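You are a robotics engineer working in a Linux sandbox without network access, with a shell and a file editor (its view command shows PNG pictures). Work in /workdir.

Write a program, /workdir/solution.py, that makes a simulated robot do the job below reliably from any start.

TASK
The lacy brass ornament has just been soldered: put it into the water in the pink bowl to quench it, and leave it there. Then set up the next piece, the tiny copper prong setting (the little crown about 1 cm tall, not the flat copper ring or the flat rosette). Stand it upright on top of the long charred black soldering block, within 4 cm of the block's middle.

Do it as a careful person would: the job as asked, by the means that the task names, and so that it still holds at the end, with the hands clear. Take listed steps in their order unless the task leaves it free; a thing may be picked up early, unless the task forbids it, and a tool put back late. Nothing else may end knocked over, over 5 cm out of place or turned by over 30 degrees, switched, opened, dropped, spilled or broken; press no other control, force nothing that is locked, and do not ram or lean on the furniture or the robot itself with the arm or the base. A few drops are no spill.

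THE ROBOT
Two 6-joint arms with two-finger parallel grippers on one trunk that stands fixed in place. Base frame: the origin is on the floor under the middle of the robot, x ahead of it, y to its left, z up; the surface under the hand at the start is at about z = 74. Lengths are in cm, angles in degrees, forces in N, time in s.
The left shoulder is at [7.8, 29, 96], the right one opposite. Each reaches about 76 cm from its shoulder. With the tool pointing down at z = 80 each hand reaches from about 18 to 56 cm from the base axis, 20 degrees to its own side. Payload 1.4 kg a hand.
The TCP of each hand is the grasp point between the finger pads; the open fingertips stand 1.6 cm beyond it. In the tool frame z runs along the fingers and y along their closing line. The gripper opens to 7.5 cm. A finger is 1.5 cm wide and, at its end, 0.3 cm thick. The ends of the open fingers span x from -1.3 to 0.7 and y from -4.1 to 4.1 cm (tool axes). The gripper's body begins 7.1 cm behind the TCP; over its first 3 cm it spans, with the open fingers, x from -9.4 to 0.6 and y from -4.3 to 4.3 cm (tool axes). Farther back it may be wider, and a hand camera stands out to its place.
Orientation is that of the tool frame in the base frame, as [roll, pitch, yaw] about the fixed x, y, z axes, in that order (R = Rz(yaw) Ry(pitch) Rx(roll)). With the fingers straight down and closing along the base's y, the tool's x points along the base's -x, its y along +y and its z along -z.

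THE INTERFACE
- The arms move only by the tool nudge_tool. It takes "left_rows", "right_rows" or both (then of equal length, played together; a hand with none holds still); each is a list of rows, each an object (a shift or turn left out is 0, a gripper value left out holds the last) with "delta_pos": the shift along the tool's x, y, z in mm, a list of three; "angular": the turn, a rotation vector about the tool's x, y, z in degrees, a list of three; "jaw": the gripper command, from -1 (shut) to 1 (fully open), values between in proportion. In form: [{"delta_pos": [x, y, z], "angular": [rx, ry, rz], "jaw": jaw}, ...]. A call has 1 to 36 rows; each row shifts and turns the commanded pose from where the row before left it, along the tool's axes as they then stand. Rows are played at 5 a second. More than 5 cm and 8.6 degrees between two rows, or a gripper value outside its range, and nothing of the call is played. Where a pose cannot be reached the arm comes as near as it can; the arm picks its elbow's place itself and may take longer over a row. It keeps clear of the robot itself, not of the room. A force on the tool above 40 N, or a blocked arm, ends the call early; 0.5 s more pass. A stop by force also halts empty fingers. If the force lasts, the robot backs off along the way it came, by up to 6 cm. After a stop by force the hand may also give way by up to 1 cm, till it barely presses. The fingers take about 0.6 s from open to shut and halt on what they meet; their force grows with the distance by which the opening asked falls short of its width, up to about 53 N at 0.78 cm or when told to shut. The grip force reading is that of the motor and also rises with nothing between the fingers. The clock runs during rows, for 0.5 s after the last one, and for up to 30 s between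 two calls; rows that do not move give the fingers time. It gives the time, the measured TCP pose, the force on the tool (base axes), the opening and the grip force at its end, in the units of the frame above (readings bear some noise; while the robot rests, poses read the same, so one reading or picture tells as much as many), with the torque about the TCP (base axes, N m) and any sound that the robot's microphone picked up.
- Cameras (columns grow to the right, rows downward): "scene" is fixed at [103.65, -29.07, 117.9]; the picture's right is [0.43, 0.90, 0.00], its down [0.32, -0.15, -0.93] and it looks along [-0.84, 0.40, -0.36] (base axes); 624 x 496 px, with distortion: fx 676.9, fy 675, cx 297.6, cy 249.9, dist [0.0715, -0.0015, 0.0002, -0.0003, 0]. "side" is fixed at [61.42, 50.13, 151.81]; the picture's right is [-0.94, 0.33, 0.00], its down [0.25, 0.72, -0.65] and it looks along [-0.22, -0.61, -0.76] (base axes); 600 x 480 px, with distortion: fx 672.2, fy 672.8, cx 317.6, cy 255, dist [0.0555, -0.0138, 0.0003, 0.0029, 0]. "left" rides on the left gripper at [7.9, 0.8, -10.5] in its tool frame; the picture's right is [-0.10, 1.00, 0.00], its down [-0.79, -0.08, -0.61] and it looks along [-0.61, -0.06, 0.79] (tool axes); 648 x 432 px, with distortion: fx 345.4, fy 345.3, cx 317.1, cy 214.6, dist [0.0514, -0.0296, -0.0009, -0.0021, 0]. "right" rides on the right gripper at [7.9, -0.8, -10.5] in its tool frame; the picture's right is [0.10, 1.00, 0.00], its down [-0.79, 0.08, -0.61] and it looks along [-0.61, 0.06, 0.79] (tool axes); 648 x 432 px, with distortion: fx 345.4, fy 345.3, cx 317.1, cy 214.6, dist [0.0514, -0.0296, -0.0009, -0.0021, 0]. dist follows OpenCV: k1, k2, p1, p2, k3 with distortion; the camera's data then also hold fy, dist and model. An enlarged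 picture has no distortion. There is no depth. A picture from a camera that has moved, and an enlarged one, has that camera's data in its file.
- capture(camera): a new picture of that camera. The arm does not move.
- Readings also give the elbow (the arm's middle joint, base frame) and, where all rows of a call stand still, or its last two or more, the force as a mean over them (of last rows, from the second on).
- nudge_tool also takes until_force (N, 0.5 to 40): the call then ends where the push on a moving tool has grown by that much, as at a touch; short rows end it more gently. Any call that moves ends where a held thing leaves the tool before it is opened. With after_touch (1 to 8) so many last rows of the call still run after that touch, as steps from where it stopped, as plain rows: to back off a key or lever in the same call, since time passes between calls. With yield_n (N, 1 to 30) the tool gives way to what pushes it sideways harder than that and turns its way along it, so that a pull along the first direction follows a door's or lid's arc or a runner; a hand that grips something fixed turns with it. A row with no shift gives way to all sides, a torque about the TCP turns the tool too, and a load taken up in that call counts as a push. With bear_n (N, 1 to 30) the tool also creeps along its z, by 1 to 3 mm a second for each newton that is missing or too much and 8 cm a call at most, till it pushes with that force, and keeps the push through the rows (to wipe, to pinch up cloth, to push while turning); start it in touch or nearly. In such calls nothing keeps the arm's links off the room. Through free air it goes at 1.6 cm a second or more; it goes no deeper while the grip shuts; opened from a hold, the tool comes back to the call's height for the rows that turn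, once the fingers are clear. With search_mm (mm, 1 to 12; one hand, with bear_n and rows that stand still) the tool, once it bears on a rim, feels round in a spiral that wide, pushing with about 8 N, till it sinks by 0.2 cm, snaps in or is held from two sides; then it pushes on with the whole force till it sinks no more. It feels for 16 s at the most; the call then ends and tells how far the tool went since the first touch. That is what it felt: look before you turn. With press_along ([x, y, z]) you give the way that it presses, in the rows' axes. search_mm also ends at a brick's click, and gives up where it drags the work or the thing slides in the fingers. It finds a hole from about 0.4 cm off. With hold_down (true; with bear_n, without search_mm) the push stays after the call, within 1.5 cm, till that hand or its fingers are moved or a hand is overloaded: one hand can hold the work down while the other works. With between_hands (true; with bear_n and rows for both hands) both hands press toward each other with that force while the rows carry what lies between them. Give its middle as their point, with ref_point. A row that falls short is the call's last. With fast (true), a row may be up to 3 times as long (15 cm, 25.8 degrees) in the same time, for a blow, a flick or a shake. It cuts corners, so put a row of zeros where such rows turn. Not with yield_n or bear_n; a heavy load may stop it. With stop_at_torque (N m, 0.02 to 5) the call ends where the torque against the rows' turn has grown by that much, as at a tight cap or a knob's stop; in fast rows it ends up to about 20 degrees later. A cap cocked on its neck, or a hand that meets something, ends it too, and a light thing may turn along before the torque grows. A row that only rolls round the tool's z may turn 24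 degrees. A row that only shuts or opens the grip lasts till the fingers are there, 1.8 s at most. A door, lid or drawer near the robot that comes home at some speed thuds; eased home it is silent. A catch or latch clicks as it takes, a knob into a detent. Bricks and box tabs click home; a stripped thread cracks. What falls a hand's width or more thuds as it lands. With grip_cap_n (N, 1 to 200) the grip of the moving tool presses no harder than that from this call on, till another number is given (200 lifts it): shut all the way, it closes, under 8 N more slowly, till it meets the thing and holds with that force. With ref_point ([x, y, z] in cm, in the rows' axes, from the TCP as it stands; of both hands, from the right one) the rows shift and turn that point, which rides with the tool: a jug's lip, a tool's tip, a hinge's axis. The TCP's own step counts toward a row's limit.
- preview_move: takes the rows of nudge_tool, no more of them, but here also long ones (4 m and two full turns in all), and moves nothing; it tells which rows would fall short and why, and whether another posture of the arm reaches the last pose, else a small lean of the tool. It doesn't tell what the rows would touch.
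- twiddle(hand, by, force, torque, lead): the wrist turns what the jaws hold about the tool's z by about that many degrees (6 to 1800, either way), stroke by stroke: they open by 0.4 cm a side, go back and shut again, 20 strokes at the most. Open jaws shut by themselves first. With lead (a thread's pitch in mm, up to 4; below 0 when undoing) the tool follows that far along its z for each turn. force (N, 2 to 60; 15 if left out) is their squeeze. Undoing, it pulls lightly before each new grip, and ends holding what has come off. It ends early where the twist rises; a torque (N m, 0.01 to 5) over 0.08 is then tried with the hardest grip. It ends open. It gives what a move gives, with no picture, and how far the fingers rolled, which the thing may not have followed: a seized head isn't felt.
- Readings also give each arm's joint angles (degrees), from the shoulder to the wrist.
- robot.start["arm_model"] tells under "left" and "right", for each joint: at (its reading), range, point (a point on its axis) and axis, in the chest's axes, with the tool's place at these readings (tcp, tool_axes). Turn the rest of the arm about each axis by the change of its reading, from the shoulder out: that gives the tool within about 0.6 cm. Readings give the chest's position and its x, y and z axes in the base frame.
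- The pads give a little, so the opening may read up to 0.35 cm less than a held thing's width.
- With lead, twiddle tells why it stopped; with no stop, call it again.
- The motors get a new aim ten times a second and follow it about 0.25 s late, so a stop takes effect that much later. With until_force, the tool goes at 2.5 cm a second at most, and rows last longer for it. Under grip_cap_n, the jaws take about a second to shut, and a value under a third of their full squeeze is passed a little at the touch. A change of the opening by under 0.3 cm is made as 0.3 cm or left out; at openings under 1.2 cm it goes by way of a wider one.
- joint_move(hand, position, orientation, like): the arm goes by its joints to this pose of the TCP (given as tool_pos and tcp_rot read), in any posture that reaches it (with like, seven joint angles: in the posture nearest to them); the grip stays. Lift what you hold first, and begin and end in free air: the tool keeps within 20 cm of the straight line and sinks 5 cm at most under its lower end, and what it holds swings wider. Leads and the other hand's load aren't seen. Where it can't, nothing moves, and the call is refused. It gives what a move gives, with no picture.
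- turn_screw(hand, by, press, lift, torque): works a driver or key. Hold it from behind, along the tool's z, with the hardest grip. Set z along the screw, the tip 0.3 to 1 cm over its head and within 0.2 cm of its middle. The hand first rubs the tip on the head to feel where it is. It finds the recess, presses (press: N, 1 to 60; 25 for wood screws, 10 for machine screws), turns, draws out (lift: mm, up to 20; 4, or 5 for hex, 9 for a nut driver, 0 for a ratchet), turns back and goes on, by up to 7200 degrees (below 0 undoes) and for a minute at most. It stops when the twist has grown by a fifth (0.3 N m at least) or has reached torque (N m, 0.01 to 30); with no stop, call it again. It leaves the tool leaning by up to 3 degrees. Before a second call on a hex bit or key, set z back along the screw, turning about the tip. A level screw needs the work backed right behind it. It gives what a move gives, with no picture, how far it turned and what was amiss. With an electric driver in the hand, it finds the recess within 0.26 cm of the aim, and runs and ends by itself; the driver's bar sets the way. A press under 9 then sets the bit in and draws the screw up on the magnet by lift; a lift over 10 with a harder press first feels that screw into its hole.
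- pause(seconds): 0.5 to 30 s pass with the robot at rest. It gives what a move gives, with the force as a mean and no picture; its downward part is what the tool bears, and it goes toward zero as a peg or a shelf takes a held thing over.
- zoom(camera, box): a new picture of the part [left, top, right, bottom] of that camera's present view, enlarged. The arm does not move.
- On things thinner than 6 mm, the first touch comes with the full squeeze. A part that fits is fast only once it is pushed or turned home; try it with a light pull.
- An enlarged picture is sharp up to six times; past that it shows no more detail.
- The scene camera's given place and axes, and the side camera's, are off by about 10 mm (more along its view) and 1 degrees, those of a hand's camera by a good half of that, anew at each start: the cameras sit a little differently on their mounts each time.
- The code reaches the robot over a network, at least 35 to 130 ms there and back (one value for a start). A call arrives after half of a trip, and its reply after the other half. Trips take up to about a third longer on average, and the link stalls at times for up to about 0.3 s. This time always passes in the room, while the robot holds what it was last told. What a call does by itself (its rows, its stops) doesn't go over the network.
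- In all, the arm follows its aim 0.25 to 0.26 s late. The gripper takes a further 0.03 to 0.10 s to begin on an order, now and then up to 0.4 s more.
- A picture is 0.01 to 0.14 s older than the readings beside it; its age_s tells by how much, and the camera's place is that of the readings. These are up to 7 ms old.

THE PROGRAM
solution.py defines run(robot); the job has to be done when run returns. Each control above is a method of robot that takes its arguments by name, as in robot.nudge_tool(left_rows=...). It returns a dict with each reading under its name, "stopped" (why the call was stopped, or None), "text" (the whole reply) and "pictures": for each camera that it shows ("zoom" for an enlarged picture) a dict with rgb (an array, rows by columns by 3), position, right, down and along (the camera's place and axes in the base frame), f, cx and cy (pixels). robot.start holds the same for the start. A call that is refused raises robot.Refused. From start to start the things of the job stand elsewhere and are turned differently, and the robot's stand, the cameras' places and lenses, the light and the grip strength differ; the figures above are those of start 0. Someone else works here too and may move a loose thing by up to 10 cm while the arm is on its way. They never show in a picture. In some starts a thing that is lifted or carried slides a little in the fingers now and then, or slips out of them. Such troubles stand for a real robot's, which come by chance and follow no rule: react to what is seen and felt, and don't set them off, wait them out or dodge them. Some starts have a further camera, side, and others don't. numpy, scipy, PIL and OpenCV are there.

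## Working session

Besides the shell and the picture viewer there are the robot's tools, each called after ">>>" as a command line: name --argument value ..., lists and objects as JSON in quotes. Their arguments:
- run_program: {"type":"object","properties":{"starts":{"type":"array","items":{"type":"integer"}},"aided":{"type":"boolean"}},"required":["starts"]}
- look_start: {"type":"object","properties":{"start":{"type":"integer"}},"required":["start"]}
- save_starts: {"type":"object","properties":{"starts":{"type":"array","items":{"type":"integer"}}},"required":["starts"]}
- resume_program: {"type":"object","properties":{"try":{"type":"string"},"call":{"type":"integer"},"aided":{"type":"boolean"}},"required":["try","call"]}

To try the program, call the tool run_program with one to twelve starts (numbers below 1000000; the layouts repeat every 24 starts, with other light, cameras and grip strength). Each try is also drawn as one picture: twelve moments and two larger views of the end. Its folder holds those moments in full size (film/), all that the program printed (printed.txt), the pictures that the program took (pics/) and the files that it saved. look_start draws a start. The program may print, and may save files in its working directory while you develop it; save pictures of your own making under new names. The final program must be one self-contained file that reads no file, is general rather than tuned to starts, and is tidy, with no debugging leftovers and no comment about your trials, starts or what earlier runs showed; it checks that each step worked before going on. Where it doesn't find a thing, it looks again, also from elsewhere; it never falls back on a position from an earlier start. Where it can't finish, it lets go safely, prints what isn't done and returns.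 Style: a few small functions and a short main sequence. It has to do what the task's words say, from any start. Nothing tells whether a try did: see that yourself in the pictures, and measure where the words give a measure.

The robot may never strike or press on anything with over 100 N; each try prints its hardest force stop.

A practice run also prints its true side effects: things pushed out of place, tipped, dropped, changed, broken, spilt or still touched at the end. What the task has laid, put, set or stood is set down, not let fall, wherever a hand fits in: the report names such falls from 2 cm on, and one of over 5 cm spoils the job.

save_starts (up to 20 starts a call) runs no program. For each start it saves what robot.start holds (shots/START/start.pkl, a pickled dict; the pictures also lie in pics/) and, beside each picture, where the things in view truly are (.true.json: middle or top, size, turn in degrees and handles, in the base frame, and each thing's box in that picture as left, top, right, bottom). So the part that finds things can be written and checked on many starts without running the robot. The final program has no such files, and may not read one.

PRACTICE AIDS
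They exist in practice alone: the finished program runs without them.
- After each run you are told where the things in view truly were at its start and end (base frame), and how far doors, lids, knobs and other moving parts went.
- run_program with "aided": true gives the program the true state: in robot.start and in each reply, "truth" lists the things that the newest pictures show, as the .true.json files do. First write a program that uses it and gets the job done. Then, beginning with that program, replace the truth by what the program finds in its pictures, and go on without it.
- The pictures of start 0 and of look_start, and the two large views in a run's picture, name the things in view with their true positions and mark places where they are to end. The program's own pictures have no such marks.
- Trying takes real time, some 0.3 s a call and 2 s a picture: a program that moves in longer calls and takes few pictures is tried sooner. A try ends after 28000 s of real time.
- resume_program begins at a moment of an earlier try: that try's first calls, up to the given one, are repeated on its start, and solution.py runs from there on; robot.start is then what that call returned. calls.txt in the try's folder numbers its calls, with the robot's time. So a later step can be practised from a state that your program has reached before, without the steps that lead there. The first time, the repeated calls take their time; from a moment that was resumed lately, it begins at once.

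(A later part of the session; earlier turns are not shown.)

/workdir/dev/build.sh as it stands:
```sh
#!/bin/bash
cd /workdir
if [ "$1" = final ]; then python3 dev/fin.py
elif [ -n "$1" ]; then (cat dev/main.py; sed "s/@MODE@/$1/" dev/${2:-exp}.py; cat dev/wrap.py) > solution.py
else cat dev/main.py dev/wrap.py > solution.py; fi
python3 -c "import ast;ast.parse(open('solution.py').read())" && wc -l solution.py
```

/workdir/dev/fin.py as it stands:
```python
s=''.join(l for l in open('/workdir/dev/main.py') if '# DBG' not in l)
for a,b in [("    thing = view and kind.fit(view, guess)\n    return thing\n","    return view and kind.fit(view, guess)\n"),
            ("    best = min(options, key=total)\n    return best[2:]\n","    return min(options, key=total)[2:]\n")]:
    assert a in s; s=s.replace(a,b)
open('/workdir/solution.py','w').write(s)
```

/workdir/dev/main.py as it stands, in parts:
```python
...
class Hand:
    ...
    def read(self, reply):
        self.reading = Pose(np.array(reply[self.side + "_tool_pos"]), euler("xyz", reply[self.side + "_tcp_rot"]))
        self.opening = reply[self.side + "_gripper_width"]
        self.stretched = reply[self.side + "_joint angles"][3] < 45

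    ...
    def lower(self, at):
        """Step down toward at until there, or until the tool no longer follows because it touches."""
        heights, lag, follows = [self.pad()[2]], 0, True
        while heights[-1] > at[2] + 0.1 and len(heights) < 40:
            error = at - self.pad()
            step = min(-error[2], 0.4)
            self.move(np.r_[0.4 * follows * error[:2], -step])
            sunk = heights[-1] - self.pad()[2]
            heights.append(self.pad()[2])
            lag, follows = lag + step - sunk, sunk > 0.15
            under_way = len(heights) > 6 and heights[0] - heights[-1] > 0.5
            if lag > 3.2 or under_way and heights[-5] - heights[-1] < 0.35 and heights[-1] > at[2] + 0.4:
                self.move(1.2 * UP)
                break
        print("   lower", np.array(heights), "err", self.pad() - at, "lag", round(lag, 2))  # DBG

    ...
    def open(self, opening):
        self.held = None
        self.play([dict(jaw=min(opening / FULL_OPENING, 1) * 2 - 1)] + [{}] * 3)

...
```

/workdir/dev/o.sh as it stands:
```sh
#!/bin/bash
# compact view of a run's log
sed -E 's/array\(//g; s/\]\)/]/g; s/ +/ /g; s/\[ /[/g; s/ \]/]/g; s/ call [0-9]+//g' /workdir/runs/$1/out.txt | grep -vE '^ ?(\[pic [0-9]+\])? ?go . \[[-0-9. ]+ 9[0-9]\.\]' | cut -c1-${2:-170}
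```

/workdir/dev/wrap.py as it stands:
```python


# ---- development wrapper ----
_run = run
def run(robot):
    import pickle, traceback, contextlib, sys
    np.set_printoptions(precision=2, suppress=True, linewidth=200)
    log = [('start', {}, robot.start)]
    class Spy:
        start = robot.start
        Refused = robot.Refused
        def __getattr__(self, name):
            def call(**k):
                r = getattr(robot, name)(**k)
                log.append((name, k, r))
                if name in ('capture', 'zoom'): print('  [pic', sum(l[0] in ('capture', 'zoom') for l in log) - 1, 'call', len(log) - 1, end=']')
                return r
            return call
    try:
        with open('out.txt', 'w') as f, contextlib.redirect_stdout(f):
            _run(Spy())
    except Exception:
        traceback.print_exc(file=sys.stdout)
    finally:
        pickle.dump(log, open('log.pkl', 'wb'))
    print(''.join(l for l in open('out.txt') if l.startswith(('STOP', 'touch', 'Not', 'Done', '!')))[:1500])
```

```bash
cd /workdir; cat > dev/h20.py <<'E'
import pickle, glob, numpy as np
from scipy.spatial.transform import Rotation as R
np.set_printoptions(precision=2, suppress=True, linewidth=220)
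PAD=np.array([0.05,0,1.15]); n=0; out=[]
for f in sorted(glob.glob('runs/0[1-3]*/log.pkl')):
    try: log=pickle.load(open(f,'rb'))
    except Exception: continue
    for side in('left','right'):
        last=log[0][2]; seq=[]
        def pad(r): 
            A=R.from_euler('xyz',r[side+'_tcp_rot'],degrees=True).as_matrix(); return np.array(r[side+'_tool_pos'])+A@PAD, A
        for name,k,r in log[1:]:
            if name!='nudge_tool' or side+'_rows' not in k: continue
            rows=k[side+'_rows']
            if rows==[{}]*2 and seq: seq[-1]=pad(r)[0]; last=r; continue
            p,A=pad(last); d=A@np.array(rows[0].get('delta_pos',[0,0,0]))/10
            if len(rows)==1 and abs(d[2]+0.4)<0.01 and not any(rows[0].get('angular',[1])):
                if not seq: seq=[p]; w=last[side+'_gripper_width']; tilt=np.degrees(np.arccos(-A[2,2])); el=last[side+'_joint angles'][3]
                seq.append(pad(r)[0])
            else:
                if len(seq)>3:
                    s=np.array(seq); n+=1; anchor=s[0]; sk=[]
                    for a,b in zip(s,s[1:]):
                        if a[2]-b[2]>0.15: anchor=b
                        sk.append(np.linalg.norm((b-anchor)[:2]))
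                    sk=np.array(sk)
                    if sk.max()>0.3:
                        i=np.argmax(sk>0.3)
                        print(f[5:-8],side[0],'w%.1f t%.0f el%.0f'%(w,tilt,el),'fire',i+1,'of',len(sk),'above end %.2f'%(s[i+1,2]-s[:,2].min()),'skid %.2f -> %.2f'%(sk[i],sk.max()))
                seq=[]
            last=r
print(n)
E
python3 dev/h20.py
```

```text
010_start11 r w6.6 t7 el78 fire 3 of 8 above end 1.59 skid 0.55 -> 0.71
011_start16 l w3.2 t43 el48 fire 7 of 7 above end 0.00 skid 0.30 -> 0.30
011_start16 l w3.2 t43 el46 fire 6 of 8 above end 0.00 skid 0.41 -> 0.81
011_start16 l w3.2 t46 el48 fire 4 of 6 above end 0.08 skid 0.32 -> 0.47
011_start16 l w3.2 t43 el47 fire 6 of 7 above end 0.01 skid 0.38 -> 0.42
011_start16 l w3.2 t42 el49 fire 6 of 8 above end 0.03 skid 0.31 -> 0.74
011_start16 l w3.2 t46 el38 fire 4 of 7 above end 0.15 skid 0.37 -> 0.67
011_start16 l w3.2 t46 el47 fire 8 of 8 above end 0.01 skid 0.40 -> 0.40
011_start16 r w6.6 t16 el47 fire 11 of 17 above end 1.42 skid 0.35 -> 0.35
012_start18 l w1.1 t43 el137 fire 10 of 12 above end 0.04 skid 0.56 -> 1.29
012_start18 l w3.1 t9 el65 fire 3 of 13 above end 2.19 skid 0.50 -> 0.50
012_start18 l w3.3 t19 el67 fire 2 of 12 above end 2.11 skid 0.33 -> 0.51
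012_start18 l w3.3 t18 el70 fire 3 of 12 above end 2.07 skid 0.40 -> 0.40
012_start18 l w1.1 t44 el138 fire 10 of 12 above end 0.04 skid 0.47 -> 1.33
012_start19 l w3.2 t28 el43 fire 2 of 10 above end 1.57 skid 0.44 -> 0.49
012_start20 l w3.3 t49 el134 fire 6 of 8 above end 0.00 skid 0.43 -> 1.09
012_start20 l w3.3 t50 el136 fire 7 of 9 above end 0.03 skid 0.60 -> 1.33
012_start20 l w3.3 t52 el138 fire 6 of 8 above end 0.00 skid 0.35 -> 1.06
012_start20 l w3.3 t53 el140 fire 6 of 8 above end 0.02 skid 0.75 -> 1.48
012_start20 l w3.3 t49 el134 fire 6 of 8 above end 0.00 skid 0.43 -> 1.17
012_start20 l w3.3 t50 el136 fire 2 of 9 above end 1.29 skid 0.44 -> 1.46
012_start20 l w3.3 t52 el139 fire 7 of 8 above end 0.05 skid 0.61 -> 0.98
012_start20 l w3.3 t53 el141 fire 6 of 8 above end 0.00 skid 0.33 -> 1.10
012_start20 l w3.3 t46 el118 fire 8 of 8 above end 0.06 skid 0.90 -> 0.90
012_start20 l w3.3 t46 el118 fire 1 of 10 above end 1.38 skid 0.33 -> 1.14
012_start20 l w3.3 t49 el122 fire 3 of 9 above end 1.25 skid 0.39 -> 0.89
012_start20 l w3.3 t50 el124 fire 2 of 9 above end 1.30 skid 0.43 -> 1.11
013_start18 l w3.3 t4 el44 fire 7 of 13 above end 0.84 skid 0.35 -> 0.48
013_start18 l w3.3 t4 el55 fire 3 of 13 above end 2.22 skid 0.37 -> 0.37
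013_start18 l w1.1 t45 el139 fire 10 of 13 above end 0.04 skid 0.30 -> 1.39
013_start20 l w3.3 t9 el62 fire 2 of 12 above end 1.95 skid 0.41 -> 0.83
013_start20 l w3.3 t11 el65 fire 3 of 12 above end 1.96 skid 0.48 -> 0.86
013_start20 l w1.1 t50 el141 fire 5 of 7 above end 0.02 skid 0.31 -> 0.87
014_start24 l w1.1 t44 el138 fire 7 of 9 above end 0.03 skid 0.64 -> 1.28
014_start26 l w1.1 t24 el103 fire 10 of 10 above end 0.00 skid 0.38 -> 0.38
015_start30 l w3.2 t10 el69 fire 2 of 12 above end 1.86 skid 0.34 -> 0.65
016_start12 r w6.0 t11 el46 fire 10 of 12 above end 1.26 skid 0.48 -> 0.48
016_start16 r w7.5 t28 el36 fire 1 of 7 above end 2.03 skid 0.41 -> 0.41
016_start16 r w4.9 t34 el87 fire 10 of 12 above end 0.04 skid 0.46 -> 0.92
016_start2 r w7.5 t47 el98 fire 1 of 6 above end 0.77 skid 0.45 -> 0.82
016_start2 r w5.8 t32 el61 fire 6 of 8 above end 0.05 skid 0.41 -> 0.72
016_start27 r w7.5 t18 el79 fire 2 of 11 above end 0.41 skid 0.64 -> 0.72
016_start27 r w7.5 t44 el101 fire 1 of 7 above end 1.42 skid 0.43 -> 0.79
016_start27 r w7.5 t47 el104 fire 2 of 10 above end 0.85 skid 0.38 -> 0.48
016_start27 r w6.1 t33 el62 fire 5 of 7 above end 0.14 skid 0.31 -> 0.76
021_start27 r w7.5 t27 el95 fire 2 of 9 above end 1.28 skid 0.45 -> 0.89
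021_start27 r w7.5 t51 el120 fire 2 of 7 above end 1.77 skid 0.30 -> 0.30
022_start2 r w7.5 t47 el94 fire 6 of 7 above end 0.36 skid 0.41 -> 0.41
022_start2 r w7.5 t48 el98 fire 2 of 7 above end 1.26 skid 0.40 -> 0.75
022_start2 r w7.5 t19 el76 fire 1 of 8 above end 1.77 skid 1.00 -> 1.07
022_start2 r w7.5 t20 el78 fire 3 of 7 above end 1.17 skid 0.47 -> 0.62
022_start2 r w5.8 t32 el61 fire 5 of 6 above end 0.02 skid 0.39 -> 0.64
024_start27 r w7.5 t21 el88 fire 5 of 6 above end 0.30 skid 0.30 -> 0.30
024_start27 r w7.5 t22 el89 fire 2 of 9 above end 1.47 skid 0.56 -> 1.11
024_start27 r w4.7 t23 el56 fire 6 of 9 above end 0.22 skid 0.31 -> 0.48
025_start27 r w7.5 t27 el94 fire 1 of 9 above end 1.35 skid 0.31 -> 0.72
025_start27 r w7.5 t29 el98 fire 2 of 9 above end 1.06 skid 0.41 -> 0.58
025_start27 r w7.5 t33 el101 fire 2 of 11 above end 1.19 skid 0.47 -> 0.47
025_start27 r w7.5 t16 el80 fire 1 of 9 above end 1.18 skid 0.63 -> 0.65
025_start27 r w7.5 t18 el80 fire 2 of 8 above end 1.48 skid 0.36 -> 0.71
026_start27 r w7.5 t27 el99 fire 2 of 9 above end 0.92 skid 0.48 -> 0.48
026_start27 r w7.5 t29 el100 fire 3 of 9 above end 0.72 skid 0.40 -> 0.40
026_start27 r w7.5 t12 el78 fire 3 of 9 above end 1.27 skid 0.58 -> 0.71
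027_start16 r w4.5 t14 el38 fire 7 of 9 above end 0.18 skid 0.39 -> 1.03
029_start111 l w3.2 t16 el47 fire 2 of 9 above end 1.28 skid 0.31 -> 0.31
029_start111 l w3.2 t6 el73 fire 1 of 9 above end 0.96 skid 0.33 -> 0.88
029_start111 l w3.2 t7 el75 fire 3 of 8 above end 0.51 skid 0.65 -> 0.65
029_start111 l w3.2 t8 el77 fire 1 of 9 above end 0.74 skid 0.33 -> 0.87
030_start111 l w3.2 t5 el69 fire 2 of 10 above end 0.43 skid 0.31 -> 0.79
030_start111 l w3.2 t6 el74 fire 1 of 9 above end 0.77 skid 0.55 -> 1.10
032_start115 l w1.1 t28 el120 fire 9 of 10 above end 0.04 skid 0.33 -> 0.49
033_start115 l w3.2 t42 el15 fire 1 of 9 above end 2.68 skid 0.43 -> 0.43
033_start115 l w3.2 t43 el43 fire 2 of 13 above end 2.23 skid 0.39 -> 0.74
033_start115 l w3.2 t45 el42 fire 1 of 8 above end 1.24 skid 0.31 -> 0.60
033_start115 l w1.1 t43 el138 fire 7 of 10 above end 0.06 skid 0.43 -> 1.41
034_start115 l w3.2 t41 el18 fire 1 of 6 above end 2.93 skid 0.78 -> 0.78
034_start115 l w3.2 t43 el18 fire 6 of 8 above end 0.07 skid 0.55 -> 0.65
034_start115 l w3.2 t43 el32 fire 1 of 8 above end 1.40 skid 0.39 -> 0.40
034_start115 l w1.1 t41 el137 fire 7 of 9 above end 0.06 skid 0.37 -> 1.09
036_start127 l w3.2 t13 el61 fire 3 of 10 above end 1.54 skid 0.48 -> 0.62
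228
```

```bash
cd /workdir; python3 - <<'E'
s=open('dev/h20.py').read()
a=s.index("                if len(seq)>3:"); b=s.index("                seq=[]\n")
s=s[:a]+'''                if len(seq)>3 and held:
                    s=np.array(seq); n+=1
                    off=np.linalg.norm((s-s[0])[:,:2],axis=1); sunk=np.r_[0,-np.diff(s[:,2])]
                    fire=(off>0.5)&(sunk<=0.15)&(s[0,2]-s[:,2]>0.5)
                    if fire.any() or off.max()>0.5:
                        i=np.argmax(fire) if fire.any() else -1
                        print(f[5:-8],side[0],'t%.0f'%tilt,'fire',i,'of',len(s)-1,'above end %.2f'%(s[i,2]-s[:,2].min()),'off',off[-5:],'sunk',sunk[-5:])
'''+s[b:]
s=s.replace("last=log[0][2]; seq=[]","last=log[0][2]; seq=[]; held=False")
s=s.replace("            last=r\nprint","            if 'jaw' in rows[0]: held=rows[0]['jaw']==-1\n            last=r\nprint")
open('dev/h21.py','w').write(s)
E
python3 dev/h21.py
```

```text
011_start16 r t16 fire 14 of 17 above end 0.17 off [0.65 0.65 0.65 0.64 0.7 ] sunk [ 0.89 -0.    0.03  0.03  0.11]
012_start18 l t43 fire 10 of 12 above end 0.04 off [0.04 0.15 0.52 0.78 1.26] sunk [0.44 0.14 0.03 0.01 0.03]
012_start18 l t44 fire 11 of 12 above end 0.02 off [0.05 0.25 0.5  0.99 1.36] sunk [0.48 0.07 0.01 0.02 0.02]
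013_start18 l t45 fire 11 of 13 above end 0.02 off [0.1  0.4  0.72 1.11 1.49] sunk [ 0.3   0.06  0.02 -0.    0.03]
013_start20 l t50 fire 6 of 7 above end 0.02 off [0.03 0.1  0.4  0.69 0.97] sunk [0.41 0.24 0.01 0.01 0.02]
014_start24 l t44 fire 7 of 9 above end 0.03 off [0.04 0.24 0.6  0.99 1.24] sunk [ 0.48  0.04  0.03 -0.    0.04]
014_start26 r t31 fire 5 of 8 above end 0.15 off [0.65 0.73 0.73 0.73 0.75] sunk [0.28 0.12 0.08 0.05 0.02]
014_start29 r t23 fire 9 of 11 above end 0.07 off [0.34 0.54 0.53 0.52 0.51] sunk [0.16 0.23 0.03 0.04 0.03]
016_start12 r t11 fire -1 of 12 above end 0.00 off [0.09 0.2  0.45 0.69 0.32] sunk [0.12 0.07 0.13 0.17 1.09]
016_start16 r t34 fire 11 of 12 above end 0.03 off [0.03 0.17 0.46 0.69 0.92] sunk [0.44 0.11 0.04 0.   0.03]
016_start2 r t32 fire 7 of 8 above end 0.05 off [0.07 0.13 0.34 0.62 0.65] sunk [0.37 0.01 0.03 0.   0.05]
016_start27 r t33 fire 5 of 7 above end 0.14 off [0.25 0.46 0.55 0.7  1.01] sunk [0.24 0.07 0.09 0.12 0.02]
022_start2 r t32 fire 6 of 6 above end 0.00 off [0.14 0.11 0.13 0.25 0.5 ] sunk [0.5  0.04 0.1  0.07 0.02]
024_start27 r t23 fire 5 of 9 above end 0.34 off [0.51 0.67 0.7  0.74 0.83] sunk [0.13 0.13 0.02 0.08 0.12]
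027_start16 r t14 fire 8 of 9 above end 0.08 off [0.09 0.11 0.3  0.73 0.94] sunk [0.16 0.03 0.07 0.11 0.08]
032_start121 r t22 fire 10 of 10 above end 0.00 off [0.42 0.47 0.48 0.48 0.51] sunk [0.25 0.03 0.06 0.04 0.08]
033_start115 l t43 fire 8 of 10 above end 0.05 off [0.07 0.38 0.62 1.   1.37] sunk [0.37 0.04 0.01 0.05 0.  ]
034_start115 l t41 fire 8 of 9 above end 0.03 off [0.02 0.05 0.4  0.71 1.12] sunk [0.47 0.25 0.04 0.04 0.03]
62
```

```bash
cd /workdir; cp dev/main.py dev/main_v7.py; python3 - <<'E'
p='dev/main.py'; s=open(p).read()
old='''            under_way = len(heights) > 6 and heights[0] - heights[-1] > 0.5
            if lag > 3.2 or under_way and heights[-5] - heights[-1] < 0.35 and heights[-1] > at[2] + 0.4:
'''
new='''            stalls = len(heights) > 6 and heights[-5] - heights[-1] < 0.35 and heights[-1] > at[2] + 0.4
            skids = self.held and not follows and np.linalg.norm((at - self.pad())[:2]) > 0.5
            if lag > 3.2 or heights[0] - heights[-1] > 0.5 and (stalls or skids):
'''
assert old in s
s=s.replace(old,new)
old='"""Step down toward at until there, or until the tool no longer follows because it touches."""'
assert old in s
s=s.replace(old,'"""Step down toward at until there, or until the tool touches, so that it stalls or its load skids."""')
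open(p,'w').write(s)
E
sed -n 118,135p runs/035_start127/calls.txt | tr '\n' ';'; dev/build.sh crown res
```

```text
118 139.3 s capture;119 145.5 s capture;120 145.6 s zoom;121 146.7 s zoom;122 147.7 s zoom;123 149.0 s zoom;124 151.2 s nudge_tool;125 151.3 s capture;126 151.4 s zoom;127 152.5 s zoom;128 154.0 s zoom;129 155.1 s zoom;130 157.5 s nudge_tool;131 157.6 s capture;132 157.7 s zoom;133 158.8 s zoom;134 163.1 s nudge_tool;135 163.9 s nudge_tool;952 solution.py
```

>>> resume_program --try "035_start127" --call 125 --aided true

```text
start 127: the program ran to its end; ended at 243 s after 77 calls; force stops 0; side effects: none; picture: runs/042_start127/film.png
truly, at the start (base frame, cm): brass filigree ornament middle [35.4, -9.1, 78.2], turned -90.0 degrees; pink quench bowl middle [49.0, -13.0, 76.8], turned -90.0 degrees; copper prong setting middle [49.3, 4.1, 74.4], turned 86.0 degrees; charred soldering block middle [33.6, 1.8, 76.1], turned -90.0 degrees; round wooden block middle [30.3, -17.5, 78.1], turned -90.0 degrees; flux brush middle [23.7, -11.4, 76.8], turned -91.0 degrees; sooted clay tile middle [28.9, 2.4, 74.4], turned -90.0 degrees; flux dish middle [23.9, -13.6, 75.5], turned -90.0 degrees; copper halo ring middle [23.5, -22.8, 74.1], turned -90.0 degrees; steel binding wire middle [29.0, -26.0, 74.0], turned -90.0 degrees; broken black tile middle [38.7, 4.8, 74.4], turned -90.0 degrees; jump ring middle [31.5, -30.2, 74.0], turned -90.0 degrees; tiny copper rosette middle [43.5, -23.1, 74.1], turned -90.0 degrees; chain nose pliers handle middle [23.4, -31.7, 74.5], turned to 0.0 degrees (shut 0.0, open 35.0); chain nose pliers middle [26.2, -31.6, 74.5], turned -90.0 degrees; bent wire snippet middle [33.9, -32.7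, 74.0], turned -90.0 degrees
truly, at the end (base frame, cm): brass filigree ornament middle [48.7, -12.9, 75.3], turned -151.0 degrees; pink quench bowl middle [49.0, -13.0, 76.8], turned -90.0 degrees; copper prong setting middle [34.6, 1.7, 77.8], turned 44.0 degrees; charred soldering block middle [33.6, 1.7, 76.1], turned -90.0 degrees; broken black tile middle [38.7, 4.8, 74.4], turned -90.0 degrees; chain nose pliers middle [26.2, -31.6, 74.5], turned -90.0 degrees; bent copper strip middle [29.6, -34.9, 74.0], turned -90.0 degrees; chain nose pliers handle middle [23.4, -31.7, 74.5], turned to 0.0 degrees (shut 0.0, open 35.0); solder chip middle [35.1, -3.5, 77.4], turned 21.0 degrees; solder chip middle [35.5, -3.6, 77.4], turned -90.0 degrees; jump ring middle [31.5, -30.2, 74.0], turned -90.0 degrees; sooted clay tile middle [28.9, 2.4, 74.4], turned -90.0 degrees; solder chip middle [34.9, -4.0, 77.4], turned 58.0 degrees; solder chip middle [35.8, -4.3, 77.4], turned -53.0 degrees; solder chip middle [35.5, -4.5, 77.4], turned -16.0 degrees; brass square middle [31.6, -39.4, 74.0], turned -90.0 degrees
truly, parts that move: chain nose pliers handle turns from 0 (shut) to 35 (open) degrees: 0 at the start, 0 to 0 on the way, 0 at the end; blue lined tool drawer slides from 0 (shut) to 330 (open) mm: 0 at the start, 0 to 0 on the way, 0 at the end; steel tweezers leaf turns from 0 (shut) to 5 (open) degrees: -0 at the start, -0 to -0 on the way, -0 at the end
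Done: the ornament lies in the water and the crown stands on the block.
```

```bash
cd /workdir; dev/build.sh final; dev/o.sh 042_start127 150 | grep -E "grip|!|STOP|lower|choose|block|seen crown.*\(|Done" | tail -24
```

```text
896 solution.py
 block 1.0237637 [33.36 0.49 77.37] 100.50000000000001
 seen crown guess [57.75 -2.38 74.45] ([57.97, -2.37, 74.13], [23.98, -12.72, -22.43], 61, [0., 0., 1.])
 choose 10.6 [332 35] 10.8 crowding 0.0
 seen crown guess [57.97 -2.37 74.13] ([57.47, -2.29, 75.59], [1.68, -0.95, -6.18], 59, [0., 0., 1.])
 choose 8.5 [328 30] 8.5 crowding 0.0
 seen crown guess [57.47 -2.29 75.59] ([57.5 , -2.29, 75.33], [1.1, -0.7, -6.9], 60, [0., 0., 1.])
 seen crown guess [57.5 -2.29 75.33] ([57.58, -2.22, 75.41], [0.35, 0.03, -3.42], 60, [0., 0., 1.])
 seen crown guess [57.58 -2.22 75.41] ([57.62, -1.98, 75.43], [0.01, 0.46, -2.1], 59, [0., 0., 1.])
 lower [77.54 77.51 76.99 76.22 75.94 75.92 75.89 75.86 75.82] err [-0.01 -0.26 1.96] lag 1.48
 seen crown guess [57.62 -1.98 75.43] ([57.64, -1.96, 75.46], [0.03, 0.28, -0.49], 59, [0., 0., 1.])
 grip 1.08
 choose 0.0 [-47.17 30.] 0.0 crowding 0.0
 lower [80.02 79.57 79.36 79.35 79.34] err [0.36 -0.38 6.45] lag 0.91
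 block 1.0152153 [33.27 0.71 77.38] 99.0
 seen crown guess [33.27 0.71 77.83] ([34.39, 0.45, 77.99], [0.46, -9.89, -18.43], 44, [0., 0., 1.])
 choose 0.7 [316 10] 0.8 crowding 0.0
 seen crown guess [34.39 0.45 77.99] ([33.74, 0.14, 78.13], [-0.1 , -0.5 , -5.46], 45, [0., 0., 1.])
 seen crown guess [33.74 0.14 78.13] ([34.51, 0.52, 78.01], [0.45, -9.6 , -18.18], 44, [0., 0., 1.])
Done: the ornament lies in the water and the crown stands on the block.
```

```bash
cd /workdir; dev/build.sh final; cp solution.py dev/final_v4.py; diff dev/final_v3.py dev/final_v4.py; awk 'length>120' solution.py | wc -l
```

```text
896 solution.py
581c581
<         """Step down toward at until there, or until the tool no longer follows because it touches."""
---
>         """Step down toward at until there, or until the tool touches, so that it stalls or its load skids."""
590,591c590,592
<             under_way = len(heights) > 6 and heights[0] - heights[-1] > 0.5
<             if lag > 3.2 or under_way and heights[-5] - heights[-1] < 0.35 and heights[-1] > at[2] + 0.4:
---
>             stalls = len(heights) > 6 and heights[-5] - heights[-1] < 0.35 and heights[-1] > at[2] + 0.4
>             skids = self.held and not follows and np.linalg.norm((at - self.pad())[:2]) > 0.5
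>             if lag > 3.2 or heights[0] - heights[-1] > 0.5 and (stalls or skids):
0
```

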